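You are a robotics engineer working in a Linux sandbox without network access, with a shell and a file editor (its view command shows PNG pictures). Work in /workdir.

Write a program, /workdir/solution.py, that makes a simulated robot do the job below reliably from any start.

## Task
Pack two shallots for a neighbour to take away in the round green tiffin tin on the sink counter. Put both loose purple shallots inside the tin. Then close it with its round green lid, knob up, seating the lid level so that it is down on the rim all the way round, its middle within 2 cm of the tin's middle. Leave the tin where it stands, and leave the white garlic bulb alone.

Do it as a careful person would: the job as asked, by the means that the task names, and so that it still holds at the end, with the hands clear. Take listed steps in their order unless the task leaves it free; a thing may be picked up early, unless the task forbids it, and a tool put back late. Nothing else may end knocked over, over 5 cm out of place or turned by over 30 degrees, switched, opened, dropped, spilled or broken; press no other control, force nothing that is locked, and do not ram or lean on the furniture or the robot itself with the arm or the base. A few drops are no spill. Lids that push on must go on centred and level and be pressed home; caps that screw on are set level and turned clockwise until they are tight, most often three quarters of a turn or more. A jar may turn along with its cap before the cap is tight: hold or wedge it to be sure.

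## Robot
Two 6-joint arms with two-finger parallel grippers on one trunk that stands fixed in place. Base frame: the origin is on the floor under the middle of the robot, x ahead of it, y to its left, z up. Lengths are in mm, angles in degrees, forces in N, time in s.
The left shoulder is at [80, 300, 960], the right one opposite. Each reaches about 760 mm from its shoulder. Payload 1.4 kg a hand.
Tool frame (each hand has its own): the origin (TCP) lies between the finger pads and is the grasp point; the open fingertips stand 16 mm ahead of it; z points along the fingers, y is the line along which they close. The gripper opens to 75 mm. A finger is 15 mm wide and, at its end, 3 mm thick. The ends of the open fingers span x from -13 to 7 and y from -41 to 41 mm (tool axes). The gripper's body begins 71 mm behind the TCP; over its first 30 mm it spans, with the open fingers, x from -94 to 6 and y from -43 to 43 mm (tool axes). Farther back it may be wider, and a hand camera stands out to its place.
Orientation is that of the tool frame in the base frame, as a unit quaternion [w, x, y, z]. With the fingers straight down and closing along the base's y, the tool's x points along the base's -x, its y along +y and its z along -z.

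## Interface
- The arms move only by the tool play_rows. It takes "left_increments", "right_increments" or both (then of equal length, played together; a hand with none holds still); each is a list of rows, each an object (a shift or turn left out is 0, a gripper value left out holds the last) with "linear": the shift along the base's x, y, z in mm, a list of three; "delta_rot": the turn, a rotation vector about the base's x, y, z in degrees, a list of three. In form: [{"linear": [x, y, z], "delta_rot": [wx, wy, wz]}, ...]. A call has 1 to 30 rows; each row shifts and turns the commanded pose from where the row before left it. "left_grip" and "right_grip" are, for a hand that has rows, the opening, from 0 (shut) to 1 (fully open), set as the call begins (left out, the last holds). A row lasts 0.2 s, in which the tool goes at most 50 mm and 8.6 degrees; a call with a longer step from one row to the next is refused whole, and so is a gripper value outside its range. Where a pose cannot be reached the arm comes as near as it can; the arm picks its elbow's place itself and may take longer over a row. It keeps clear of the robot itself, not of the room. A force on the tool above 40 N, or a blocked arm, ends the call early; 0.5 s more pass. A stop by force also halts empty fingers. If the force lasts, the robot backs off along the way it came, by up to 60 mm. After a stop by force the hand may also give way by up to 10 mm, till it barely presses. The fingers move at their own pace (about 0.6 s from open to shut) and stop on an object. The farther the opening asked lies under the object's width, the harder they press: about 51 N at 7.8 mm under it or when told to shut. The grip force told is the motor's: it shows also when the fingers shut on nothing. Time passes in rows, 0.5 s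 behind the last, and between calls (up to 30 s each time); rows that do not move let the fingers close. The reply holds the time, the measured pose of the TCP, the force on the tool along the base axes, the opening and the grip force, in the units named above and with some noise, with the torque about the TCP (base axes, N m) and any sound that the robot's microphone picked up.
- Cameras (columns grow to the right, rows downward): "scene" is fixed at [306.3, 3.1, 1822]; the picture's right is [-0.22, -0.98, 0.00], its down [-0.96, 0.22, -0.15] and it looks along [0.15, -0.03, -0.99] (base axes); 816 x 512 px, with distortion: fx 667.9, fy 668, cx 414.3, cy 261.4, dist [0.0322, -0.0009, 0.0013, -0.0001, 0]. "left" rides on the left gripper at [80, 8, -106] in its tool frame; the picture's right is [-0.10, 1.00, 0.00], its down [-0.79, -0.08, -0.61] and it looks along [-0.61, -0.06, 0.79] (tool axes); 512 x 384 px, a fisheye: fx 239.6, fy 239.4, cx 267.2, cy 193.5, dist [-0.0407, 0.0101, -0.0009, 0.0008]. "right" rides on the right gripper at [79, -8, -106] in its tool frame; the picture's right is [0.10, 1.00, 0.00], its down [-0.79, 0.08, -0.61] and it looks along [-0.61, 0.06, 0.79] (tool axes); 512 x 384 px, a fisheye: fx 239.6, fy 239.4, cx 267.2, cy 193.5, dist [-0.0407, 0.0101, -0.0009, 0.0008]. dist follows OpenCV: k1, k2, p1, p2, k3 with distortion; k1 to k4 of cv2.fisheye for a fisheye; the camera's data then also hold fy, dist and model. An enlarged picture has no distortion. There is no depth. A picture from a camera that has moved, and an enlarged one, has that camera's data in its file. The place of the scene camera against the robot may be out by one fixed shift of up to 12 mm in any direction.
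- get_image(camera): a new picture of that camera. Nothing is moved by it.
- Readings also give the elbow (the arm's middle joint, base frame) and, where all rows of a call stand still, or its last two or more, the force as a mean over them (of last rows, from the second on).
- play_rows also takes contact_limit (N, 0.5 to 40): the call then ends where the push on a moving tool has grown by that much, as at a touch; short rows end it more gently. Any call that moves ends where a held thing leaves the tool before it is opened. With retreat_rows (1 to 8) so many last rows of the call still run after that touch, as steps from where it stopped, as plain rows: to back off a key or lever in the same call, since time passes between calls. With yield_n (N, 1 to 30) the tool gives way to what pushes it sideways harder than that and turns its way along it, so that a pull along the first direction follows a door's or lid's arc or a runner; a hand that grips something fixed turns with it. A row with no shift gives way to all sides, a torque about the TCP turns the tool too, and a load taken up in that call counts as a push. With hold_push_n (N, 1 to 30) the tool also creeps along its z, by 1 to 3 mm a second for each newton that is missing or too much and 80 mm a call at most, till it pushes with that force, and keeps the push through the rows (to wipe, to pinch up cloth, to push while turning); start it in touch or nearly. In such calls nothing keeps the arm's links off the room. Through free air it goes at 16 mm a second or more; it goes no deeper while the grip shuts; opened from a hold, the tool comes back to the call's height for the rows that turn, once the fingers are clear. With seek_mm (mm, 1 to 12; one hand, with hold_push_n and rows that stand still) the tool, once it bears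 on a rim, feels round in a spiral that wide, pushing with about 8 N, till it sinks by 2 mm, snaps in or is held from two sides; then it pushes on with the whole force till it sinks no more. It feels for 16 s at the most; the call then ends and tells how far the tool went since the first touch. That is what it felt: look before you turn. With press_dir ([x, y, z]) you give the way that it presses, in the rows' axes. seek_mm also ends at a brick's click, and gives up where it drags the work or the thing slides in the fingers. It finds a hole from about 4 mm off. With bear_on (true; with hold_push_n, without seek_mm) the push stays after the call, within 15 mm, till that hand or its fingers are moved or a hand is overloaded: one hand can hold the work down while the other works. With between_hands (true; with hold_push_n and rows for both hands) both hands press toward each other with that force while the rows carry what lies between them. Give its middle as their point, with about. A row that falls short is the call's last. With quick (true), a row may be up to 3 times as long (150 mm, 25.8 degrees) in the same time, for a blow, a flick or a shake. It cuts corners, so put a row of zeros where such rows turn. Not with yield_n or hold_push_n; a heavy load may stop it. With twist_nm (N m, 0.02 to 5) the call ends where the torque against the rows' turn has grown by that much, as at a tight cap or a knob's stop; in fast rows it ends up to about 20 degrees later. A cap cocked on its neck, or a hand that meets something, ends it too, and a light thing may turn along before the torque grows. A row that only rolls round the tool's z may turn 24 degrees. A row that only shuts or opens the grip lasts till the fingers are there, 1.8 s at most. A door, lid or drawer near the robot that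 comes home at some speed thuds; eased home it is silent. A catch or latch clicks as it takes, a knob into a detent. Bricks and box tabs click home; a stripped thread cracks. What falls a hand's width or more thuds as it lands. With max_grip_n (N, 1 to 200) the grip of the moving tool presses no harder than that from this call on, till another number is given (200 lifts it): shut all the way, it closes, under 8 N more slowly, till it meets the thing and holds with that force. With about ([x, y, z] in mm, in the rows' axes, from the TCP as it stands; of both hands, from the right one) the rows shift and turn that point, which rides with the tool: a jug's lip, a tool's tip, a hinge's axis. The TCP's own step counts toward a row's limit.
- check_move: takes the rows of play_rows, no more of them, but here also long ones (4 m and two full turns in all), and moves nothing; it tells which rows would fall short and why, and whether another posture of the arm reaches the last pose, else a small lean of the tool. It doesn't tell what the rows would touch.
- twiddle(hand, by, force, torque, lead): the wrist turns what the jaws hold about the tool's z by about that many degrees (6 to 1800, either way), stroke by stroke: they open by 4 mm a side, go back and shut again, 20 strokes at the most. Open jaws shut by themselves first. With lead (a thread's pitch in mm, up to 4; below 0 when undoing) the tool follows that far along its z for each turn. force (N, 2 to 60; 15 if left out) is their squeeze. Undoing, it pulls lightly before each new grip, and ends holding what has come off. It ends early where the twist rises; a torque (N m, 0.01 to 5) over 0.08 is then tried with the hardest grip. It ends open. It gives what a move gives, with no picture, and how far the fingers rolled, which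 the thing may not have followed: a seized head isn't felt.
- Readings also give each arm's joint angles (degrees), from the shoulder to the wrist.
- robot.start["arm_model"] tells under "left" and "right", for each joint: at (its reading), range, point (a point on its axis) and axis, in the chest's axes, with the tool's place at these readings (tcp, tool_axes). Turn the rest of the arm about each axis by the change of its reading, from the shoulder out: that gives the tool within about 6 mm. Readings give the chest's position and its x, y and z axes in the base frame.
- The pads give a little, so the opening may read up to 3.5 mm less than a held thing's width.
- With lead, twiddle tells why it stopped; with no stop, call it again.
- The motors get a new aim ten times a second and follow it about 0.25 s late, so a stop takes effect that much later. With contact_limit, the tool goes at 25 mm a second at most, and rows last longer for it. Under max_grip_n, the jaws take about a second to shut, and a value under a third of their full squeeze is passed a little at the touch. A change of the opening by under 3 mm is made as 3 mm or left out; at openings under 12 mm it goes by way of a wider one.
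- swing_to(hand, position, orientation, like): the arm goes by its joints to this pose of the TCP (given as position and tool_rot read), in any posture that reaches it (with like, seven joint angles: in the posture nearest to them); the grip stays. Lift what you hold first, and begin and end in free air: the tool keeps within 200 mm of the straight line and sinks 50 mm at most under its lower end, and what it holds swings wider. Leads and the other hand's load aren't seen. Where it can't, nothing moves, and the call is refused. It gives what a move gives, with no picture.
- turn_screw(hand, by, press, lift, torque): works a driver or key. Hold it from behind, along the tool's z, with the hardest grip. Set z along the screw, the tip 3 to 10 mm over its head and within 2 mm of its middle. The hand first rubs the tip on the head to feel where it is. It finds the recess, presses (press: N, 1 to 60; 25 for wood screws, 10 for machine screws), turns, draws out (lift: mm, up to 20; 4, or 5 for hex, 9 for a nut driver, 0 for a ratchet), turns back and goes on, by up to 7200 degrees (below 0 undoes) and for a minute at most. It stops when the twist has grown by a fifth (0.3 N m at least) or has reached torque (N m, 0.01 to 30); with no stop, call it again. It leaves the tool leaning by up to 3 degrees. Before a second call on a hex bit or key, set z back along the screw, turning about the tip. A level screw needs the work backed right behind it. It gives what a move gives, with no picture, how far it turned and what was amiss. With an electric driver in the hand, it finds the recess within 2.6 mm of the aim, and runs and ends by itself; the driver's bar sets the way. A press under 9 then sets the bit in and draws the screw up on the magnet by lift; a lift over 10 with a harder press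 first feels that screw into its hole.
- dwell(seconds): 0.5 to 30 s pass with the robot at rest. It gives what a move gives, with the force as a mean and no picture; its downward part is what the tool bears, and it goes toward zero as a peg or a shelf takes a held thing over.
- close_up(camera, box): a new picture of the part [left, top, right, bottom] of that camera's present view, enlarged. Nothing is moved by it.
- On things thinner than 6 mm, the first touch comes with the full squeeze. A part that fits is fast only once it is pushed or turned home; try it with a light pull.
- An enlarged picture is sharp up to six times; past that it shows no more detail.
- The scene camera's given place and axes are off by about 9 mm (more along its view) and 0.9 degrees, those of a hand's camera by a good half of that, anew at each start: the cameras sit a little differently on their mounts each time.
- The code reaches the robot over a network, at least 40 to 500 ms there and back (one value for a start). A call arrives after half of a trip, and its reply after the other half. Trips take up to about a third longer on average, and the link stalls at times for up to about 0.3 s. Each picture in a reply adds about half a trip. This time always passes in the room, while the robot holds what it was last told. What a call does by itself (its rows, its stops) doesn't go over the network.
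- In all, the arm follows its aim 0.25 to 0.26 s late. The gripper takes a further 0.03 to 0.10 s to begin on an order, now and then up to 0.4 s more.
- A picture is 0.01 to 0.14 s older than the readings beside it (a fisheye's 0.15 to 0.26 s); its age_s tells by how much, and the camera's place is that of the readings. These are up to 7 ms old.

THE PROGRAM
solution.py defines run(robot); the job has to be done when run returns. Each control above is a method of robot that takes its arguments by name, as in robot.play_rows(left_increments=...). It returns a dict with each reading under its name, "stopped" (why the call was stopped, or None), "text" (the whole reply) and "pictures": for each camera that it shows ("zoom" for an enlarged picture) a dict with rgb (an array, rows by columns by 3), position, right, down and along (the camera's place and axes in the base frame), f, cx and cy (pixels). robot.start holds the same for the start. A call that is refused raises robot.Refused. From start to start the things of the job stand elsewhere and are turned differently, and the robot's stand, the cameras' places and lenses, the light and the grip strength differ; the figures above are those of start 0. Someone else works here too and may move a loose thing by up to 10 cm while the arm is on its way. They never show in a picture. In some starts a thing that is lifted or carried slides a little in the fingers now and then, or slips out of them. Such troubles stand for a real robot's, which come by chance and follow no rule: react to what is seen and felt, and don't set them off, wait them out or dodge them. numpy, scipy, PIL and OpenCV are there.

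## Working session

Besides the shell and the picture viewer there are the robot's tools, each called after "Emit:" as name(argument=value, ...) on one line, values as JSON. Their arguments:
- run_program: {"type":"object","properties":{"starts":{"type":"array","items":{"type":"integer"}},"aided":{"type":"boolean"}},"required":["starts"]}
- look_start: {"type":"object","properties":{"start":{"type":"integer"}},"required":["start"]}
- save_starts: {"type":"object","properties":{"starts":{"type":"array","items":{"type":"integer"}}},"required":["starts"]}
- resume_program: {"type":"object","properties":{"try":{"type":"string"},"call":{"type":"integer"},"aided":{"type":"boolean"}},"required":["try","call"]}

Start 0 reads:
t: 0.0
left_position: [398.0, 302.4, 885.9]
left_tool_rot: [0.003, 0.0, 1.0, 0.002]
left_wrist_force: [-0.7, 0.4, 0.5]
left_moment: [0.0, -0.02, 0.02]
left_grip_width: 75.0
left_grip_force: 0.0
left_joint angles: [-0.3, 26.6, 0.0, 93.2, 59.9, 90.2, -0.3]
left_elbow: [197.9, 301.0, 1196.1]
right_position: [398.3, -302.8, 884.8]
right_tool_rot: [0.003, 0.0, 1.0, -0.003]
right_wrist_force: [0.7, -0.5, 0.4]
right_moment: [-0.03, -0.03, 0.02]
right_grip_width: 75.0
right_grip_force: 0.1
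right_joint angles: [-0.3, 26.7, 0.0, 93.3, 59.6, 90.3, -0.3]
right_elbow: [198.9, -301.0, 1196.0]
chest position: [-0.1, 0.2, 960.1]
chest axes: [[1.0, 0.0, 0.0], [0.0, 1.0, 0.0], [0.0, 0.0, 1.0]]
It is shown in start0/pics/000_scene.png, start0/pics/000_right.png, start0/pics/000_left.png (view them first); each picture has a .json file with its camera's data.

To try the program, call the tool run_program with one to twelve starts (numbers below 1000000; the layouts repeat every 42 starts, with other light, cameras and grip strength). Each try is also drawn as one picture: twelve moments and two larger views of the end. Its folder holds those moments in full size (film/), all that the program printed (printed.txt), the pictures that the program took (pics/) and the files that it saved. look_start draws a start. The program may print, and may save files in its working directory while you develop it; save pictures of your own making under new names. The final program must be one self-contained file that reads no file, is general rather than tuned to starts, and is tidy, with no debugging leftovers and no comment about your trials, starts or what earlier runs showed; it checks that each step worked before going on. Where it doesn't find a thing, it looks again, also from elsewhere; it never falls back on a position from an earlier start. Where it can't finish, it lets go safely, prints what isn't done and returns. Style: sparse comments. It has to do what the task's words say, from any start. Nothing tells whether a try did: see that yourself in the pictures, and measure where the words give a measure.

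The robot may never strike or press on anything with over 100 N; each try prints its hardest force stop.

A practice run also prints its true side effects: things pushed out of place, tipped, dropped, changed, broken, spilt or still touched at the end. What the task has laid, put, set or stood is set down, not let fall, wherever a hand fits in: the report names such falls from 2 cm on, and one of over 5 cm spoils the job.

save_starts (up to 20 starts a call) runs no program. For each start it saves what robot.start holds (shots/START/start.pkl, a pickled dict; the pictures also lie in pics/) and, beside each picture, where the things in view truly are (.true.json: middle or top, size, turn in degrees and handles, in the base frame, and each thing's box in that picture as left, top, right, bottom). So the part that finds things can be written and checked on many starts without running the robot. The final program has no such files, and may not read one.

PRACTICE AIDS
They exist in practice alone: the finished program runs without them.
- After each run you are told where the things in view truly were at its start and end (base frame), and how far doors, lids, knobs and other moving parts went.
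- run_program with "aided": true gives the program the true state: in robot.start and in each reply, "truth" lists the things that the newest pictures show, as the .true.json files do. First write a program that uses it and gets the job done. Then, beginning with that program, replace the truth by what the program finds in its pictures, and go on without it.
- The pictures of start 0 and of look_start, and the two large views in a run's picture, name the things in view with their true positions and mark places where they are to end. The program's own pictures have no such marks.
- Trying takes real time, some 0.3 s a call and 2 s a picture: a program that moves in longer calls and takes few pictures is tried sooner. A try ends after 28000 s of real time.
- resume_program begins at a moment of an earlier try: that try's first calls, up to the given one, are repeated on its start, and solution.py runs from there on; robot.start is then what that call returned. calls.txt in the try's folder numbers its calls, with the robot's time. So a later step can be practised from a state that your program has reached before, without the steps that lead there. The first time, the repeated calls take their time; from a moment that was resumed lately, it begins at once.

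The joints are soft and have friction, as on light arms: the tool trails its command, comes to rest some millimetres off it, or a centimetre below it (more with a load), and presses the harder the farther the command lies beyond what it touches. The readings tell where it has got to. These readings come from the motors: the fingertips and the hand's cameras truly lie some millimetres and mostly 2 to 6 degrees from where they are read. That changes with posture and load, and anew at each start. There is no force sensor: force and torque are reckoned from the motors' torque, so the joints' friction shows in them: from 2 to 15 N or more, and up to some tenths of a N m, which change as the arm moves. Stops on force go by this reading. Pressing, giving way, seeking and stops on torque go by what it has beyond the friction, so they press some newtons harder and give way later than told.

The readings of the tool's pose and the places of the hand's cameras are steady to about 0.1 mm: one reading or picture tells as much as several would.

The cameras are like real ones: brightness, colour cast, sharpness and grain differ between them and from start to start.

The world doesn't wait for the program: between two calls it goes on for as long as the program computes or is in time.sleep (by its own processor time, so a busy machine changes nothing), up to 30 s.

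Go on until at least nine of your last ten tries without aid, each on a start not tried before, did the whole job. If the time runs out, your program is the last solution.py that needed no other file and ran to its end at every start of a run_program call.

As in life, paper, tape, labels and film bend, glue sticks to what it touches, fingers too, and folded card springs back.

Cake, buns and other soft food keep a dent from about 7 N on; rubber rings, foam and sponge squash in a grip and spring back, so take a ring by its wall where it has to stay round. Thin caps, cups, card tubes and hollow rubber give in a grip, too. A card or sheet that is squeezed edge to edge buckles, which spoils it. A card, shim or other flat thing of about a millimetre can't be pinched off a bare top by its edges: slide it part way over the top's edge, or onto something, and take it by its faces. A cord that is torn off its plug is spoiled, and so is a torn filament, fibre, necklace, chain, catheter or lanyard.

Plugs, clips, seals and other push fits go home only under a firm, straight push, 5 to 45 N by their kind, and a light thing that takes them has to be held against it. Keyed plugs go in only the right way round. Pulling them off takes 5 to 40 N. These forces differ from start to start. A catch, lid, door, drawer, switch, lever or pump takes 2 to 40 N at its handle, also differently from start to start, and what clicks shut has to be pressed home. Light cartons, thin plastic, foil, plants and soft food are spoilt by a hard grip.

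```bash
cd /workdir; ls -laR . | head -50; cat start0/pics/*.json; nproc; free -g; python3 -c "import cv2, scipy, numpy, sys; print(cv2.__version__, scipy.__version__, numpy.__version__, sys.version)"
```

```text
.:
total 16
drwxr-xr-x  4 agent agent 4096 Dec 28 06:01 .
drwxr-xr-x 22 root  root  4096 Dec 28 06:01 ..
drwxr-xr-x  2 agent agent 4096 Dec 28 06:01 pics
drwxr-xr-x  3 agent agent 4096 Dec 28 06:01 start0

./pics:
total 8
drwxr-xr-x 2 agent agent 4096 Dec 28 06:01 .
drwxr-xr-x 4 agent agent 4096 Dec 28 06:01 ..

./start0:
total 12
drwxr-xr-x 3 agent agent 4096 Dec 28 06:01 .
drwxr-xr-x 4 agent agent 4096 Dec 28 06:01 ..
drwxr-xr-x 2 agent agent 4096 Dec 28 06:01 pics

./start0/pics:
total 1152
drwxr-xr-x 2 agent agent   4096 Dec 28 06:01 .
drwxr-xr-x 3 agent agent   4096 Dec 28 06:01 ..
-rw-r--r-- 1 agent agent    271 Jan  1  1970 000_left.json
-rw-r--r-- 1 agent agent 293012 Jan  1  1970 000_left.png
-rw-r--r-- 1 agent agent    273 Jan  1  1970 000_right.json
-rw-r--r-- 1 agent agent 259230 Jan  1  1970 000_right.png
-rw-r--r-- 1 agent agent    274 Jan  1  1970 000_scene.json
-rw-r--r-- 1 agent agent 600967 Jan  1  1970 000_scene.png
{"position": [317.5, 309.4, 992.0], "right": [0.0971, 0.9953, 0.0032], "down": [0.7842, -0.0785, 0.6155], "along": [0.6128, -0.0572, -0.7882], "f": 239.6, "cx": 267.2, "cy": 193.5, "fy": 239.4, "dist": [-0.0407, 0.0101, -0.0009, 0.0008], "model": "fisheye", "age_s": 0.2}{"position": [317.7, -310.4, 990.1], "right": [-0.098, 0.9952, -0.0055], "down": [0.7841, 0.0806, 0.6153], "along": [0.6127, 0.0559, -0.7883], "f": 239.6, "cx": 267.2, "cy": 193.5, "fy": 239.4, "dist": [-0.0407, 0.0101, -0.0009, 0.0008], "model": "fisheye", "age_s": 0.187}{"position": [306.3, 3.1, 1822.0], "right": [-0.2201, -0.9755, 0.0], "down": [-0.9641, 0.2176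, -0.1521], "along": [0.1484, -0.0335, -0.9884], "f": 667.9, "cx": 414.3, "cy": 261.4, "fy": 668.0, "dist": [0.0322, -0.0009, 0.0013, -0.0001, 0], "model": "radial", "age_s": 0.116}2
               total        used        free      shared  buff/cache   available
Mem:               3           0           3           0           0           3
Swap:              0           0           0
4.12.0 1.16.1 2.3.5 3.13.15 (main, Aug  5 2026, 12:25:43) [GCC 15.3.0]
```

View /workdir/start0/pics/000_scene.png

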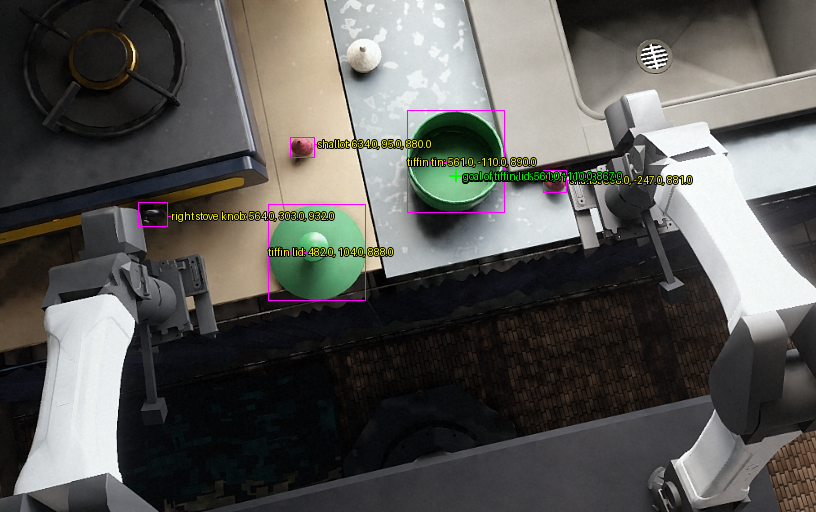

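View /workdir/start0/pics/000_right.png

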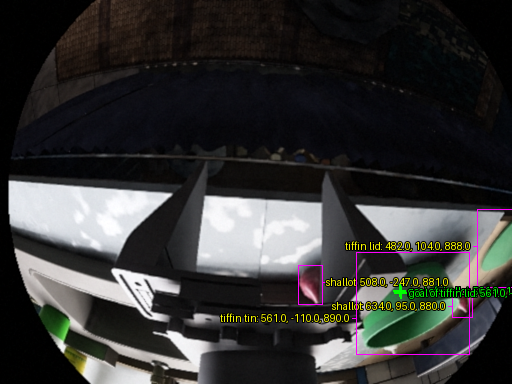

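View /workdir/start0/pics/000_left.png

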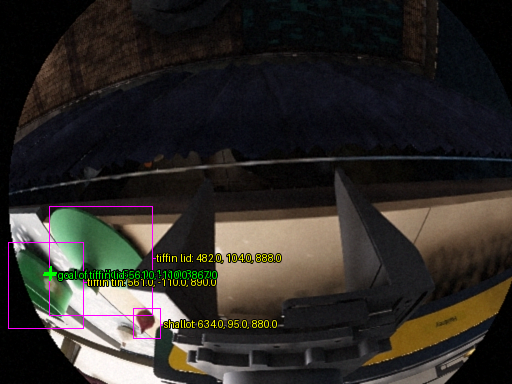

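Emit:
save_starts(starts=[0,1,2,3,4,5,6,7,8,9,10,11,12,13,14,15,16,17,18,19])

```text
shots/0: start.pkl, pics/000_scene.true.json, pics/000_right.true.json, pics/000_left.true.json
shots/1: start.pkl, pics/000_scene.true.json, pics/000_right.true.json, pics/000_left.true.json
shots/2: start.pkl, pics/000_scene.true.json, pics/000_right.true.json, pics/000_left.true.json
shots/3: start.pkl, pics/000_scene.true.json, pics/000_right.true.json, pics/000_left.true.json
shots/4: start.pkl, pics/000_scene.true.json, pics/000_right.true.json, pics/000_left.true.json
shots/5: start.pkl, pics/000_scene.true.json, pics/000_right.true.json, pics/000_left.true.json
shots/6: start.pkl, pics/000_scene.true.json, pics/000_right.true.json, pics/000_left.true.json
shots/7: start.pkl, pics/000_scene.true.json, pics/000_right.true.json, pics/000_left.true.json
shots/8: start.pkl, pics/000_scene.true.json, pics/000_right.true.json, pics/000_left.true.json
shots/9: start.pkl, pics/000_scene.true.json, pics/000_right.true.json, pics/000_left.true.json
shots/10: start.pkl, pics/000_scene.true.json, pics/000_right.true.json, pics/000_left.true.json
shots/11: start.pkl, pics/000_scene.true.json, pics/000_right.true.json, pics/000_left.true.json
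shots/12: start.pkl, pics/000_scene.true.json, pics/000_right.true.json, pics/000_left.true.json
shots/13: start.pkl, pics/000_scene.true.json, pics/000_right.true.json, pics/000_left.true.json
shots/14: start.pkl, pics/000_scene.true.json, pics/000_right.true.json, pics/000_left.true.json
shots/15: start.pkl, pics/000_scene.true.json, pics/000_right.true.json, pics/000_left.true.json
shots/16: start.pkl, pics/000_scene.true.json, pics/000_right.true.json, pics/000_left.true.json
shots/17: start.pkl, pics/000_scene.true.json, pics/000_right.true.json, pics/000_left.true.json
shots/18: start.pkl, pics/000_scene.true.json, pics/000_right.true.json, pics/000_left.true.json
shots/19: start.pkl, pics/000_scene.true.json, pics/000_right.true.json, pics/000_left.true.json
```

```bash
cd /workdir; cat shots/0/pics/000_scene.true.json; echo; python3 -c "
import pickle
s=pickle.load(open('shots/0/start.pkl','rb'))
for k,v in s.items():
    if k=='pictures':
        for c,p in v.items(): print(c,{a:(b if a!='rgb' else (b.shape,b.dtype)) for a,b in p.items()})
    else: print(k,repr(v))
"
```

```text
{"time_s": 0.0, "things": [{"name": "shallot", "centre": [634.0, 95.0, 880.0], "size": [34.0, 30.0, 40.0], "yaw": 75.0, "tilt": 0, "foot_top_z": [860.0, 900.0], "box": [290, 137, 314, 157]}, {"name": "tiffin", "top": [561.0, -110.0, 864.0], "size": [88.0, 88.0], "yaw": 62.0}, {"name": "shallot", "centre": [508.0, -247.0, 881.0], "size": [35.0, 31.0, 41.0], "yaw": 38.0, "tilt": 0, "foot_top_z": [860.0, 901.0], "box": [543, 170, 566, 192]}, {"name": "tiffin lid", "centre": [482.0, 104.0, 888.0], "size": [136.0, 136.0, 57.0], "yaw": -179.0, "tilt": 0, "foot_top_z": [860.0, 917.0], "box": [268, 204, 365, 300]}, {"name": "tiffin tin", "centre": [561.0, -110.0, 890.0], "size": [132.0, 126.0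, 60.0], "yaw": 62.0, "tilt": 0, "foot_top_z": [860.0, 920.0], "box": [407, 110, 504, 212]}, {"name": "right stove knob", "centre": [564.0, 303.0, 932.0], "handles": [[561.0, 303.0, 932.0]], "moves": "turns", "axis": [1.0, 0.03, 0.0], "pivot": [580.0, 304.0, 932.0], "now": -0.0, "shut_open": [0.0, 160.0], "box": [138, 202, 167, 226]}]}
stopped None
text 't: 0.0\nleft_position: [398.0, 302.4, 885.9]\nleft_tool_rot: [0.003, 0.0, 1.0, 0.002]\nleft_wrist_force: [-0.7, 0.4, 0.5]\nleft_moment: [0.0, -0.02, 0.02]\nleft_grip_width: 75.0\nleft_grip_force: 0.0\nleft_joint angles: [-0.3, 26.6, 0.0, 93.2, 59.9, 90.2, -0.3]\nleft_elbow: [197.9, 301.0, 1196.1]\nright_position: [398.3, -302.8, 884.8]\nright_tool_rot: [0.003, 0.0, 1.0, -0.003]\nright_wrist_force: [0.7, -0.5, 0.4]\nright_moment: [-0.03, -0.03, 0.02]\nright_grip_width: 75.0\nright_grip_force: 0.1\nright_joint angles: [-0.3, 26.7, 0.0, 93.3, 59.6, 90.3, -0.3]\nright_elbow: [198.9, -301.0, 1196.0]\nchest position: [-0.1, 0.2, 960.1]\nchest axes: [[1.0, 0.0, 0.0], [0.0, 1.0, 0.0], [0.0, 0.0, 1.0]]'
t 0.0
left_position [398.0, 302.4, 885.9]
left_tool_rot [0.003, 0.0, 1.0, 0.002]
left_wrist_force [-0.7, 0.4, 0.5]
left_moment [0.0, -0.02, 0.02]
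left_grip_width 75.0
left_grip_force 0.0
left_joint angles [-0.3, 26.6, 0.0, 93.2, 59.9, 90.2, -0.3]
left_elbow [197.9, 301.0, 1196.1]
right_position [398.3, -302.8, 884.8]
right_tool_rot [0.003, 0.0, 1.0, -0.003]
right_wrist_force [0.7, -0.5, 0.4]
right_moment [-0.03, -0.03, 0.02]
right_grip_width 75.0
right_grip_force 0.1
right_joint angles [-0.3, 26.7, 0.0, 93.3, 59.6, 90.3, -0.3]
right_elbow [198.9, -301.0, 1196.0]
chest position [-0.1, 0.2, 960.1]
chest axes [[1.0, 0.0, 0.0], [0.0, 1.0, 0.0], [0.0, 0.0, 1.0]]
scene {'position': array([ 306.3,    3.1, 1822. ]), 'right': array([-0.2201, -0.9755,  0.    ]), 'down': array([-0.9641,  0.2176, -0.1521]), 'along': array([ 0.1484, -0.0335, -0.9884]), 'f': 667.9, 'cx': 414.3, 'cy': 261.4, 'fy': 668.0, 'dist': array([ 0.0322, -0.0009,  0.0013, -0.0001,  0.    ]), 'model': 'radial', 'age_s': 0.116, 'rgb': ((512, 816, 3), dtype('uint8'))}
right {'position': array([ 317.7, -310.4,  990.1]), 'right': array([-0.098 ,  0.9952, -0.0055]), 'down': array([0.7841, 0.0806, 0.6153]), 'along': array([ 0.6127,  0.0559, -0.7883]), 'f': 239.6, 'cx': 267.2, 'cy': 193.5, 'fy': 239.4, 'dist': array([-0.0407,  0.0101, -0.0009,  0.0008]), 'model': 'fisheye', 'age_s': 0.187, 'rgb': ((384, 512, 3), dtype('uint8'))}
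left {'position': array([317.5, 309.4, 992. ]), 'right': array([0.0971, 0.9953, 0.0032]), 'down': array([ 0.7842, -0.0785,  0.6155]), 'along': array([ 0.6128, -0.0572, -0.7882]), 'f': 239.6, 'cx': 267.2, 'cy': 193.5, 'fy': 239.4, 'dist': array([-0.0407,  0.0101, -0.0009,  0.0008]), 'model': 'fisheye', 'age_s': 0.2, 'rgb': ((384, 512, 3), dtype('uint8'))}
arm_model {'left': {'at': [-0.29, 26.62, 0.0, 93.18, 59.87, 90.18, -0.27], 'range': [[-148.0, 173.0], [-88.0, 118.0], [0.0, 0.0], [2.0, 175.0], [-88.0, 88.0], [2.0, 178.0], [-118.0, 118.0]], 'point': [[60.0, 300.0, -40.9], [80.0, 300.1, 0.0], [80.0, 300.1, 0.0], [198.3, 300.7, 236.0], [440.7, 301.9, 166.3], [480.6, 302.1, 92.6], [441.3, 302.1, 57.0]], 'axis': [[0.0, 0.0, -1.0], [-0.0051, 1.0, 0.0], [0.0, 0.0, 0.0], [-0.0051, 1.0, 0.0], [-0.0051, 1.0, 0.0], [1.0, 0.0051, 0.0057], [-0.0057, -0.0031, 1.0]], 'slides': [False, False, False, False, False, False, False], 'tcp': [398.1, 302.4, -74.2], 'tool_axes': [[-1.0, -0.0004, -0.0057], [-0.0004, 1.0, 0.0031], [0.0057, 0.0031, -1.0]]}, 'right': {'at': [-0.29, 26.73, 0.0, 93.32, 59.65, 90.3, -0.32], 'range': [[-148.0, 173.0], [-88.0, 118.0], [0.0, 0.0], [2.0, 175.0], [-88.0, 88.0], [2.0, 178.0], [-118.0, 118.0]], 'point': [[60.0, -300.0, -40.9], [80.0, -300.1, 0.0], [80.0, -300.1, 0.0], [198.7, -300.7, 235.8], [440.9, -301.9, 165.0], [480.8, -302.1, 91.3], [441.4, -302.1, 55.7]], 'axis': [[0.0, 0.0, 1.0], [0.0051, 1.0, 0.0], [0.0, 0.0, 0.0], [0.0051, 1.0, 0.0], [0.0051, 1.0, 0.0], [-1.0, 0.0051, -0.0053], [0.0053, -0.0053, -1.0]], 'slides': [False, False, False, False, False, False, False], 'tcp': [398.1, -302.8, -75.5], 'tool_axes': [[-1.0, -0.0004, -0.0053], [-0.0004, 1.0, -0.0053], [0.0053, -0.0053, -1.0]]}}
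```

Emit:
save_starts(starts=[20,21,22,23,24,25,26,27,28,29,30,31,32,33,34,35,36,37,38,39])

```text
shots/20: start.pkl, pics/000_scene.true.json, pics/000_right.true.json, pics/000_left.true.json
shots/21: start.pkl, pics/000_scene.true.json, pics/000_right.true.json, pics/000_left.true.json
shots/22: start.pkl, pics/000_scene.true.json, pics/000_right.true.json, pics/000_left.true.json
shots/23: start.pkl, pics/000_scene.true.json, pics/000_right.true.json, pics/000_left.true.json
shots/24: start.pkl, pics/000_scene.true.json, pics/000_right.true.json, pics/000_left.true.json
shots/25: start.pkl, pics/000_scene.true.json, pics/000_right.true.json, pics/000_left.true.json
shots/26: start.pkl, pics/000_scene.true.json, pics/000_right.true.json, pics/000_left.true.json
shots/27: start.pkl, pics/000_scene.true.json, pics/000_right.true.json, pics/000_left.true.json
shots/28: start.pkl, pics/000_scene.true.json, pics/000_right.true.json, pics/000_left.true.json
shots/29: start.pkl, pics/000_scene.true.json, pics/000_right.true.json, pics/000_left.true.json
shots/30: start.pkl, pics/000_scene.true.json, pics/000_right.true.json, pics/000_left.true.json
shots/31: start.pkl, pics/000_scene.true.json, pics/000_right.true.json, pics/000_left.true.json
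shots/32: start.pkl, pics/000_scene.true.json, pics/000_right.true.json, pics/000_left.true.json
shots/33: start.pkl, pics/000_scene.true.json, pics/000_right.true.json, pics/000_left.true.json
shots/34: start.pkl, pics/000_scene.true.json, pics/000_right.true.json, pics/000_left.true.json
shots/35: start.pkl, pics/000_scene.true.json, pics/000_right.true.json, pics/000_left.true.json
shots/36: start.pkl, pics/000_scene.true.json, pics/000_right.true.json, pics/000_left.true.json
shots/37: start.pkl, pics/000_scene.true.json, pics/000_right.true.json, pics/000_left.true.json
shots/38: start.pkl, pics/000_scene.true.json, pics/000_right.true.json, pics/000_left.true.json
shots/39: start.pkl, pics/000_scene.true.json, pics/000_right.true.json, pics/000_left.true.json
```

Emit:
save_starts(starts=[40,41,42,43,44,45,46,47,48,49,50,51,52,53,54,55,56,57,58,59])

```text
shots/40: start.pkl, pics/000_scene.true.json, pics/000_right.true.json, pics/000_left.true.json
shots/41: start.pkl, pics/000_scene.true.json, pics/000_right.true.json, pics/000_left.true.json
shots/42: start.pkl, pics/000_scene.true.json, pics/000_right.true.json, pics/000_left.true.json
shots/43: start.pkl, pics/000_scene.true.json, pics/000_right.true.json, pics/000_left.true.json
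shots/44: start.pkl, pics/000_scene.true.json, pics/000_right.true.json, pics/000_left.true.json
shots/45: start.pkl, pics/000_scene.true.json, pics/000_right.true.json, pics/000_left.true.json
shots/46: start.pkl, pics/000_scene.true.json, pics/000_right.true.json, pics/000_left.true.json
shots/47: start.pkl, pics/000_scene.true.json, pics/000_right.true.json, pics/000_left.true.json
shots/48: start.pkl, pics/000_scene.true.json, pics/000_right.true.json, pics/000_left.true.json
shots/49: start.pkl, pics/000_scene.true.json, pics/000_right.true.json, pics/000_left.true.json
shots/50: start.pkl, pics/000_scene.true.json, pics/000_right.true.json, pics/000_left.true.json
shots/51: start.pkl, pics/000_scene.true.json, pics/000_right.true.json, pics/000_left.true.json
shots/52: start.pkl, pics/000_scene.true.json, pics/000_right.true.json, pics/000_left.true.json
shots/53: start.pkl, pics/000_scene.true.json, pics/000_right.true.json, pics/000_left.true.json
shots/54: start.pkl, pics/000_scene.true.json, pics/000_right.true.json, pics/000_left.true.json
shots/55: start.pkl, pics/000_scene.true.json, pics/000_right.true.json, pics/000_left.true.json
shots/56: start.pkl, pics/000_scene.true.json, pics/000_right.true.json, pics/000_left.true.json
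shots/57: start.pkl, pics/000_scene.true.json, pics/000_right.true.json, pics/000_left.true.json
shots/58: start.pkl, pics/000_scene.true.json, pics/000_right.true.json, pics/000_left.true.json
shots/59: start.pkl, pics/000_scene.true.json, pics/000_right.true.json, pics/000_left.true.json
```

```bash
cd /workdir; cat > tab.py <<'E'
import json,pickle,numpy as np
for i in range(60):
    t=json.load(open(f'shots/{i}/pics/000_scene.true.json'))['things']
    s=pickle.load(open(f'shots/{i}/start.pkl','rb'))
    o=[]
    for x in sorted(t,key=lambda x:x['name']):
        if x['name'] in('shallot','tiffin lid','tiffin tin') or 'garl' in x['name']:
            o.append(f"{x['name'][-3:]} {[int(v) for v in x['centre']]} {[int(v) for v in x['size']]} t{x['tilt']}")
        elif x['name']!='tiffin': o.append(x['name'][:11]+str([int(v) for v in x['centre']]))
    print(i,' | '.join(o))
for i in range(0,60,3):
    s=pickle.load(open(f'shots/{i}/start.pkl','rb'))
    p=s['pictures']['scene']
    print(i,p['position'],p['along'],p['f'],s['left_position'],s['right_position'],s['chest position'])
E
python3 tab.py
python3 - <<'E'
import cv2,numpy as np,pickle
for k in range(4):
    ims=[pickle.load(open(f'/workdir/shots/{i}/start.pkl','rb'))['pictures']['scene']['rgb'] for i in range(k*12,k*12+12)]
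    ims=[cv2.putText(cv2.resize(im,(612,384),interpolation=cv2.INTER_AREA),str(k*12+j),(10,370),0,1,(255,255,0),2) for j,im in enumerate(ims)]
    m=np.vstack([np.hstack(ims[r*3:r*3+3]) for r in range(4)])
    cv2.imwrite(f'/tmp/m{k}.png',m[...,::-1])
E
```

```text
0 right stove[564, 303, 932] | lot [634, 95, 880] [34, 30, 40] t0 | lot [508, -247, 881] [35, 31, 41] t0 | lid [482, 104, 888] [136, 136, 57] t0 | tin [561, -110, 890] [132, 126, 60] t0
1 ulb [750, 30, 884] [50, 50, 48] t0 | right stove[564, 353, 932] | lot [669, 88, 880] [34, 30, 40] t0 | lot [512, -161, 881] [35, 31, 41] t0 | lid [496, 169, 888] [136, 136, 57] t0 | tin [483, -41, 890] [132, 126, 60] t0
2 ulb [700, 30, 884] [50, 50, 48] t0 | lot [543, -34, 880] [34, 30, 40] t0 | lot [454, -183, 881] [35, 31, 41] t0 | lid [448, 149, 888] [136, 136, 57] t0 | tin [440, 0, 890] [132, 126, 60] t0
3 right stove[614, 353, 932] | lot [700, 57, 880] [34, 30, 40] t0 | lot [528, -266, 881] [35, 31, 41] t0 | lid [558, 109, 888] [136, 136, 57] t0 | tin [637, -69, 890] [132, 126, 60] t0
4 ulb [750, 30, 884] [50, 50, 48] t0 | right stove[564, 353, 932] | lot [678, 167, 880] [34, 30, 40] t0 | lot [463, -230, 881] [35, 31, 41] t0 | lid [487, 140, 888] [136, 136, 57] t0 | tin [514, -70, 890] [132, 126, 60] t0
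5 ulb [750, -20, 884] [50, 50, 48] t0 | left stove [550, 703, 932] | right count[411, -288, 435] | right stove[564, 303, 932] | lot [502, -45, 880] [34, 30, 40] t0 | lot [447, -324, 881] [35, 31, 41] t0 | lid [487, 90, 888] [136, 136, 57] t0 | tin [611, -100, 890] [132, 126, 60] t0
6 left stove [550, 703, 932] | right stove[564, 303, 932] | lot [652, 70, 880] [34, 30, 40] t0 | lot [457, -164, 881] [35, 31, 41] t0 | lid [487, 90, 888] [136, 136, 57] t0 | tin [594, -62, 890] [132, 126, 60] t0
7 ulb [750, 30, 884] [50, 50, 48] t0 | lot [572, 167, 880] [34, 30, 40] t0 | lot [504, -249, 881] [35, 31, 41] t0 | lid [494, 144, 888] [136, 136, 57] t0 | tin [498, -15, 890] [132, 126, 60] t0
8 right stove[614, 303, 932] | lot [650, -4, 880] [34, 30, 40] t0 | lot [496, -185, 881] [35, 31, 41] t0 | lid [533, 103, 888] [136, 136, 57] t0 | tin [525, -58, 890] [132, 126, 60] t0
9 ulb [700, 30, 884] [50, 50, 48] t0 | right stove[514, 353, 932] | lot [566, 100, 880] [34, 30, 40] t0 | lot [447, -174, 881] [35, 31, 41] t0 | lid [438, 157, 888] [136, 136, 57] t0 | tin [490, -23, 890] [132, 126, 60] t0
10 ulb [700, 80, 884] [50, 50, 48] t0 | right stove[514, 403, 932] | lot [600, 83, 880] [34, 30, 40] t0 | lot [418, -64, 881] [35, 31, 41] t0 | lid [448, 220, 888] [136, 136, 57] t0 | tin [498, 61, 890] [132, 126, 60] t0
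11 ulb [750, 30, 884] [50, 50, 48] t0 | lot [647, 88, 880] [34, 30, 40] t0 | lot [503, -148, 881] [35, 31, 41] t0 | lid [526, 169, 888] [136, 136, 57] t0 | tin [584, -40, 890] [132, 126, 60] t0
12 ulb [700, 30, 884] [50, 50, 48] t0 | lot [638, 105, 880] [34, 30, 40] t0 | lot [463, -209, 881] [35, 31, 41] t0 | lid [446, 166, 888] [136, 136, 57] t0 | tin [437, -50, 890] [132, 126, 60] t0
13 right stove[614, 353, 932] | lot [650, 117, 880] [34, 30, 40] t0 | lot [504, -239, 881] [35, 31, 41] t0 | lid [532, 153, 888] [136, 136, 57] t0 | tin [637, -15, 890] [132, 126, 60] t0
14 ulb [700, 30, 884] [50, 50, 48] t0 | lot [557, 62, 880] [34, 30, 40] t0 | lot [410, -207, 881] [35, 31, 41] t0 | lid [444, 148, 888] [136, 136, 57] t0 | tin [435, -55, 890] [132, 126, 60] t0
15 ulb [750, 30, 884] [50, 50, 48] t0 | right stove[564, 353, 932] | lot [634, 94, 880] [34, 30, 40] t0 | lot [474, -249, 881] [35, 31, 41] t0 | lid [488, 167, 888] [136, 136, 57] t0 | tin [524, -38, 890] [132, 126, 60] t0
16 ulb [750, 30, 884] [50, 50, 48] t0 | lot [683, 47, 880] [34, 30, 40] t0 | lot [507, -259, 881] [35, 31, 41] t0 | lid [487, 140, 888] [136, 136, 57] t0 | tin [529, -57, 890] [132, 126, 60] t0
17 right stove[614, 403, 932] | lot [735, 79, 880] [34, 30, 40] t0 | lot [510, -172, 881] [35, 31, 41] t0 | lid [586, 215, 888] [136, 136, 57] t0 | tin [573, -7, 890] [132, 126, 60] t0
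18 ulb [750, 30, 884] [50, 50, 48] t0 | lot [629, 169, 880] [34, 30, 40] t0 | lot [462, -133, 881] [35, 31, 41] t0 | lid [487, 140, 888] [136, 136, 57] t0 | tin [490, 0, 890] [132, 126, 60] t0
19 right stove[614, 303, 932] | lot [669, -75, 880] [34, 30, 40] t0 | lot [536, -176, 881] [35, 31, 41] t0 | lid [537, 90, 888] [136, 136, 57] t0 | tin [540, -50, 890] [132, 126, 60] t0
20 ulb [750, 80, 884] [50, 50, 48] t0 | right stove[564, 403, 932] | lot [697, 178, 880] [34, 30, 40] t0 | lot [466, -128, 881] [35, 31, 41] t0 | lid [487, 190, 888] [136, 136, 57] t0 | tin [585, 28, 890] [132, 126, 60] t0
21 ulb [750, 30, 884] [50, 50, 48] t0 | right stove[564, 353, 932] | lot [595, 113, 880] [34, 30, 40] t0 | lot [467, -135, 881] [35, 31, 41] t0 | lid [487, 140, 888] [136, 136, 57] t0 | tin [538, -19, 890] [132, 126, 60] t0
22 right stove[564, 303, 932] | lot [694, -3, 880] [34, 30, 40] t0 | lot [472, -187, 881] [35, 31, 41] t0 | lid [487, 90, 888] [136, 136, 57] t0 | tin [563, -60, 890] [132, 126, 60] t0
23 ulb [750, 30, 884] [50, 50, 48] t0 | right stove[564, 353, 932] | lot [663, 58, 880] [34, 30, 40] t0 | lot [511, -105, 881] [35, 31, 41] t0 | lid [487, 140, 888] [136, 136, 57] t0 | tin [490, 0, 890] [132, 126, 60] t0
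24 ulb [700, 30, 884] [50, 50, 48] t0 | lot [658, 117, 880] [34, 30, 40] t0 | lot [435, -227, 881] [35, 31, 41] t0 | lid [431, 145, 888] [136, 136, 57] t0 | tin [471, -41, 890] [132, 126, 60] t0
25 right count[411, -288, 435] | right stove[564, 303, 932] | lot [665, 20, 880] [34, 30, 40] t0 | lot [469, -168, 881] [35, 31, 41] t0 | lid [487, 90, 888] [136, 136, 57] t0 | tin [490, -50, 890] [132, 126, 60] t0
26 right stove[614, 353, 932] | lot [685, 57, 880] [34, 30, 40] t0 | lot [492, -274, 881] [35, 31, 41] t0 | lid [544, 146, 888] [136, 136, 57] t0 | tin [540, -74, 890] [132, 126, 60] t0
27 ulb [750, 30, 884] [50, 50, 48] t0 | right stove[564, 353, 932] | lot [662, 66, 880] [34, 30, 40] t0 | lot [506, -277, 881] [35, 31, 41] t0 | lid [486, 167, 888] [136, 136, 57] t0 | tin [474, -23, 890] [132, 126, 60] t0
28 ulb [750, 30, 884] [50, 50, 48] t0 | lot [639, -9, 880] [34, 30, 40] t0 | lot [571, -112, 881] [35, 31, 41] t0 | lid [486, 158, 888] [136, 136, 57] t0 | tin [502, 5, 890] [132, 126, 60] t0
29 ulb [700, 30, 884] [50, 50, 48] t0 | right stove[514, 353, 932] | lot [634, 124, 880] [34, 30, 40] t0 | lot [436, -109, 881] [35, 31, 41] t0 | lid [437, 140, 888] [136, 136, 57] t0 | tin [440, 0, 890] [132, 126, 60] t0
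30 ulb [700, 30, 884] [50, 50, 48] t0 | lot [610, -26, 880] [34, 30, 40] t0 | lot [455, -184, 881] [35, 31, 41] t0 | lid [456, 113, 888] [136, 136, 57] t0 | tin [438, -45, 890] [132, 126, 60] t0
31 ulb [750, 30, 884] [50, 50, 48] t0 | right stove[564, 353, 932] | lot [604, 77, 880] [34, 30, 40] t0 | lot [487, -230, 881] [35, 31, 41] t0 | lid [487, 140, 888] [136, 136, 57] t0 | tin [624, -29, 890] [132, 126, 60] t0
32 ulb [700, 30, 884] [50, 50, 48] t0 | right stove[514, 353, 932] | lot [617, 141, 880] [34, 30, 40] t0 | lot [410, -206, 881] [35, 31, 41] t0 | lid [437, 140, 888] [136, 136, 57] t0 | tin [480, -50, 890] [132, 126, 60] t0
33 ulb [700, 30, 884] [50, 50, 48] t0 | lot [566, 79, 880] [34, 30, 40] t0 | lot [545, -118, 881] [35, 31, 41] t0 | lid [440, 124, 888] [136, 136, 57] t0 | tin [436, -32, 890] [132, 126, 60] t0
34 ulb [700, 80, 884] [50, 50, 48] t0 | right stove[514, 403, 932] | lot [548, 169, 880] [34, 30, 40] t0 | lot [420, -178, 881] [35, 31, 41] t0 | lid [437, 190, 888] [136, 136, 57] t0 | tin [446, 32, 890] [132, 126, 60] t0
35 left stove [550, 703, 932] | lot [665, -35, 880] [34, 30, 40] t0 | lot [442, -220, 881] [35, 31, 41] t0 | lid [485, 93, 888] [136, 136, 57] t0 | tin [542, -71, 890] [132, 126, 60] t0
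36 right stove[614, 353, 932] | lot [713, 80, 880] [34, 30, 40] t0 | lot [541, -185, 881] [35, 31, 41] t0 | lid [584, 163, 888] [136, 136, 57] t0 | tin [626, -59, 890] [132, 126, 60] t0
37 ulb [750, 30, 884] [50, 50, 48] t0 | right stove[564, 353, 932] | lot [668, 150, 880] [34, 30, 40] t0 | lot [503, -231, 881] [35, 31, 41] t0 | lid [509, 155, 888] [136, 136, 57] t0 | tin [554, -26, 890] [132, 126, 60] t0
38 ulb [750, 80, 884] [50, 50, 48] t0 | right stove[564, 403, 932] | lot [603, 128, 880] [34, 30, 40] t0 | lot [507, -72, 881] [35, 31, 41] t0 | lid [487, 190, 888] [136, 136, 57] t0 | tin [490, 50, 890] [132, 126, 60] t0
39 right stove[614, 403, 932] | lot [657, 60, 880] [34, 30, 40] t0 | lot [493, -192, 881] [35, 31, 41] t0 | lid [537, 190, 888] [136, 136, 57] t0 | tin [539, -3, 890] [132, 126, 60] t0
40 ulb [750, 30, 884] [50, 50, 48] t0 | right stove[564, 353, 932] | lot [695, 120, 880] [34, 30, 40] t0 | lot [444, -145, 881] [35, 31, 41] t0 | lid [578, 120, 888] [136, 136, 57] t0 | tin [553, -50, 890] [132, 126, 60] t0
41 ulb [750, 30, 884] [50, 50, 48] t0 | right stove[564, 353, 932] | lot [609, 89, 880] [34, 30, 40] t0 | lot [459, -89, 881] [35, 31, 41] t0 | lid [485, 146, 888] [136, 136, 57] t0 | tin [581, -44, 890] [132, 126, 60] t0
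42 right stove[564, 303, 932] | lot [634, 95, 880] [34, 30, 40] t0 | lot [508, -247, 881] [35, 31, 41] t0 | lid [482, 104, 888] [136, 136, 57] t0 | tin [561, -110, 890] [132, 126, 60] t0
43 ulb [750, 30, 884] [50, 50, 48] t0 | right stove[564, 353, 932] | lot [669, 88, 880] [34, 30, 40] t0 | lot [512, -161, 881] [35, 31, 41] t0 | lid [496, 169, 888] [136, 136, 57] t0 | tin [483, -41, 890] [132, 126, 60] t0
44 ulb [700, 30, 884] [50, 50, 48] t0 | lot [543, -34, 880] [34, 30, 40] t0 | lot [454, -183, 881] [35, 31, 41] t0 | lid [448, 149, 888] [136, 136, 57] t0 | tin [440, 0, 890] [132, 126, 60] t0
45 right stove[614, 353, 932] | lot [700, 57, 880] [34, 30, 40] t0 | lot [528, -266, 881] [35, 31, 41] t0 | lid [558, 109, 888] [136, 136, 57] t0 | tin [637, -69, 890] [132, 126, 60] t0
46 ulb [750, 30, 884] [50, 50, 48] t0 | right stove[564, 353, 932] | lot [678, 167, 880] [34, 30, 40] t0 | lot [463, -230, 881] [35, 31, 41] t0 | lid [487, 140, 888] [136, 136, 57] t0 | tin [514, -70, 890] [132, 126, 60] t0
47 left stove [550, 703, 932] | right stove[564, 303, 932] | lot [502, -45, 880] [34, 30, 40] t0 | lot [447, -324, 881] [35, 31, 41] t0 | lid [487, 90, 888] [136, 136, 57] t0 | tin [611, -100, 890] [132, 126, 60] t0
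48 ulb [750, -20, 884] [50, 50, 48] t0 | right count[411, -288, 435] | right stove[564, 303, 932] | lot [652, 70, 880] [34, 30, 40] t0 | lot [457, -164, 881] [35, 31, 41] t0 | lid [487, 90, 888] [136, 136, 57] t0 | tin [594, -62, 890] [132, 126, 60] t0
49 ulb [750, 30, 884] [50, 50, 48] t0 | right stove[564, 353, 932] | lot [572, 167, 880] [34, 30, 40] t0 | lot [504, -249, 881] [35, 31, 41] t0 | lid [494, 144, 888] [136, 136, 57] t0 | tin [498, -15, 890] [132, 126, 60] t0
50 right stove[614, 303, 932] | lot [650, -4, 880] [34, 30, 40] t0 | lot [496, -185, 881] [35, 31, 41] t0 | lid [533, 103, 888] [136, 136, 57] t0 | tin [525, -58, 890] [132, 126, 60] t0
51 ulb [700, 30, 884] [50, 50, 48] t0 | lot [566, 100, 880] [34, 30, 40] t0 | lot [447, -174, 881] [35, 31, 41] t0 | lid [438, 157, 888] [136, 136, 57] t0 | tin [490, -23, 890] [132, 126, 60] t0
52 ulb [700, 80, 884] [50, 50, 48] t0 | right stove[514, 403, 932] | lot [600, 83, 880] [34, 30, 40] t0 | lot [418, -64, 881] [35, 31, 41] t0 | lid [448, 220, 888] [136, 136, 57] t0 | tin [498, 61, 890] [132, 126, 60] t0
53 ulb [750, 30, 884] [50, 50, 48] t0 | right stove[564, 353, 932] | lot [647, 88, 880] [34, 30, 40] t0 | lot [503, -148, 881] [35, 31, 41] t0 | lid [526, 169, 888] [136, 136, 57] t0 | tin [584, -40, 890] [132, 126, 60] t0
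54 ulb [700, 30, 884] [50, 50, 48] t0 | lot [638, 105, 880] [34, 30, 40] t0 | lot [463, -209, 881] [35, 31, 41] t0 | lid [446, 166, 888] [136, 136, 57] t0 | tin [437, -50, 890] [132, 126, 60] t0
55 right stove[614, 353, 932] | lot [650, 117, 880] [34, 30, 40] t0 | lot [504, -239, 881] [35, 31, 41] t0 | lid [532, 153, 888] [136, 136, 57] t0 | tin [637, -15, 890] [132, 126, 60] t0
56 ulb [700, 30, 884] [50, 50, 48] t0 | right stove[514, 353, 932] | lot [557, 62, 880] [34, 30, 40] t0 | lot [410, -207, 881] [35, 31, 41] t0 | lid [444, 148, 888] [136, 136, 57] t0 | tin [435, -55, 890] [132, 126, 60] t0
57 ulb [750, 30, 884] [50, 50, 48] t0 | right stove[564, 353, 932] | lot [634, 94, 880] [34, 30, 40] t0 | lot [474, -249, 881] [35, 31, 41] t0 | lid [488, 167, 888] [136, 136, 57] t0 | tin [524, -38, 890] [132, 126, 60] t0
58 ulb [750, 30, 884] [50, 50, 48] t0 | lot [683, 47, 880] [34, 30, 40] t0 | lot [507, -259, 881] [35, 31, 41] t0 | lid [487, 140, 888] [136, 136, 57] t0 | tin [529, -57, 890] [132, 126, 60] t0
59 right stove[614, 403, 932] | lot [735, 79, 880] [34, 30, 40] t0 | lot [510, -172, 881] [35, 31, 41] t0 | lid [586, 215, 888] [136, 136, 57] t0 | tin [573, -7, 890] [132, 126, 60] t0
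0 [ 306.3    3.1 1822. ] [ 0.1484 -0.0335 -0.9884] 667.9 [398.0, 302.4, 885.9] [398.3, -302.8, 884.8] [-0.1, 0.2, 960.1]
3 [ 240.1   51.  1799.5] [ 0.2873 -0.1586 -0.9446] 632.0 [398.6, 301.3, 886.3] [397.2, -300.5, 884.1] [-0.0, -0.0, 960.0]
6 [ 259.8 -124.7 1801.9] [ 0.1993  0.1665 -0.9657] 568.7 [395.1, 302.5, 891.5] [397.0, -300.7, 884.5] [-0.0, -0.0, 960.0]
9 [ 149.5  -43.5 1789.5] [ 0.3266  0.0502 -0.9438] 685.3 [397.7, 299.5, 886.4] [396.9, -299.7, 885.2] [0.1, 0.0, 960.1]
12 [ 219.7    4.  1801.6] [ 0.2717 -0.0122 -0.9623] 618.7 [396.7, 299.3, 886.0] [397.7, -299.8, 885.1] [-0.1, 0.0, 959.9]
15 [ 236.5  -28.8 1804.7] [ 0.2733  0.0089 -0.9619] 657.4 [396.7, 300.3, 885.8] [399.4, -300.8, 884.6] [0.0, -0.1, 960.2]
18 [ 574.6  222.1 1784.3] [-0.2375 -0.2374 -0.9419] 574.8 [397.1, 300.5, 884.7] [396.8, -300.0, 884.3] [0.2, 0.2, 960.1]
21 [ 130.8   22.4 1773.5] [ 0.4001 -0.0301 -0.916 ] 688.3 [398.1, 299.3, 886.5] [397.5, -300.3, 885.5] [-0.0, -0.0, 959.9]
24 [ 325.2  -33.  1822.6] [ 0.1285  0.0247 -0.9914] 514.0 [396.7, 301.0, 886.2] [398.4, -300.7, 885.3] [0.1, 0.1, 960.1]
27 [ 359.5  166.3 1811.9] [ 0.1272 -0.2353 -0.9636] 532.1 [397.3, 300.9, 885.4] [397.6, -303.4, 883.8] [0.1, -0.0, 960.0]
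30 [ 259.2  180.5 1791.6] [ 0.1279 -0.2599 -0.9571] 579.0 [397.8, 297.5, 886.3] [397.7, -302.8, 885.4] [-0.1, -0.1, 959.9]
33 [ 215.     5.9 1808.1] [ 0.2348 -0.0032 -0.972 ] 688.3 [393.1, 300.7, 889.3] [398.0, -297.0, 885.6] [-0.1, -0.1, 960.0]
36 [ 346.9  215.  1799.5] [ 0.1747 -0.2871 -0.9419] 688.3 [397.3, 300.1, 885.1] [397.9, -300.4, 884.4] [0.1, -0.1, 960.0]
39 [ 336.2 -138.3 1812.5] [ 0.0921  0.1899 -0.9775] 558.8 [396.6, 301.1, 885.9] [398.9, -300.2, 884.9] [0.0, -0.0, 960.1]
42 [ 226.3    5.3 1801.6] [ 0.2775 -0.0334 -0.9601] 683.1 [398.1, 299.5, 885.7] [398.0, -302.8, 884.6] [0.1, 0.1, 960.0]
45 [ 519.7 -253.7 1803.3] [-0.0519  0.2561 -0.9653] 641.8 [398.3, 299.3, 885.7] [397.3, -302.6, 884.6] [0.1, 0.0, 960.0]
48 [ 353.7  106.2 1820.2] [ 0.0849 -0.1548 -0.9843] 688.3 [393.5, 301.5, 889.1] [397.1, -299.1, 884.2] [-0.0, 0.1, 960.0]
51 [  62.8 -104.8 2126.3] [ 0.3002  0.0887 -0.9498] 688.3 [398.2, 301.2, 886.4] [397.3, -299.7, 885.3] [0.1, 0.0, 960.1]
54 [ 468.1  211.9 1797.7] [-0.1375 -0.2882 -0.9477] 630.5 [397.0, 297.3, 886.3] [397.5, -303.1, 885.3] [0.0, 0.0, 959.9]
57 [ 480.7   60.  1828.6] [-0.1268 -0.0978 -0.9871] 519.7 [396.7, 300.4, 885.7] [399.5, -301.2, 884.6] [-0.1, 0.0, 960.0]
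```

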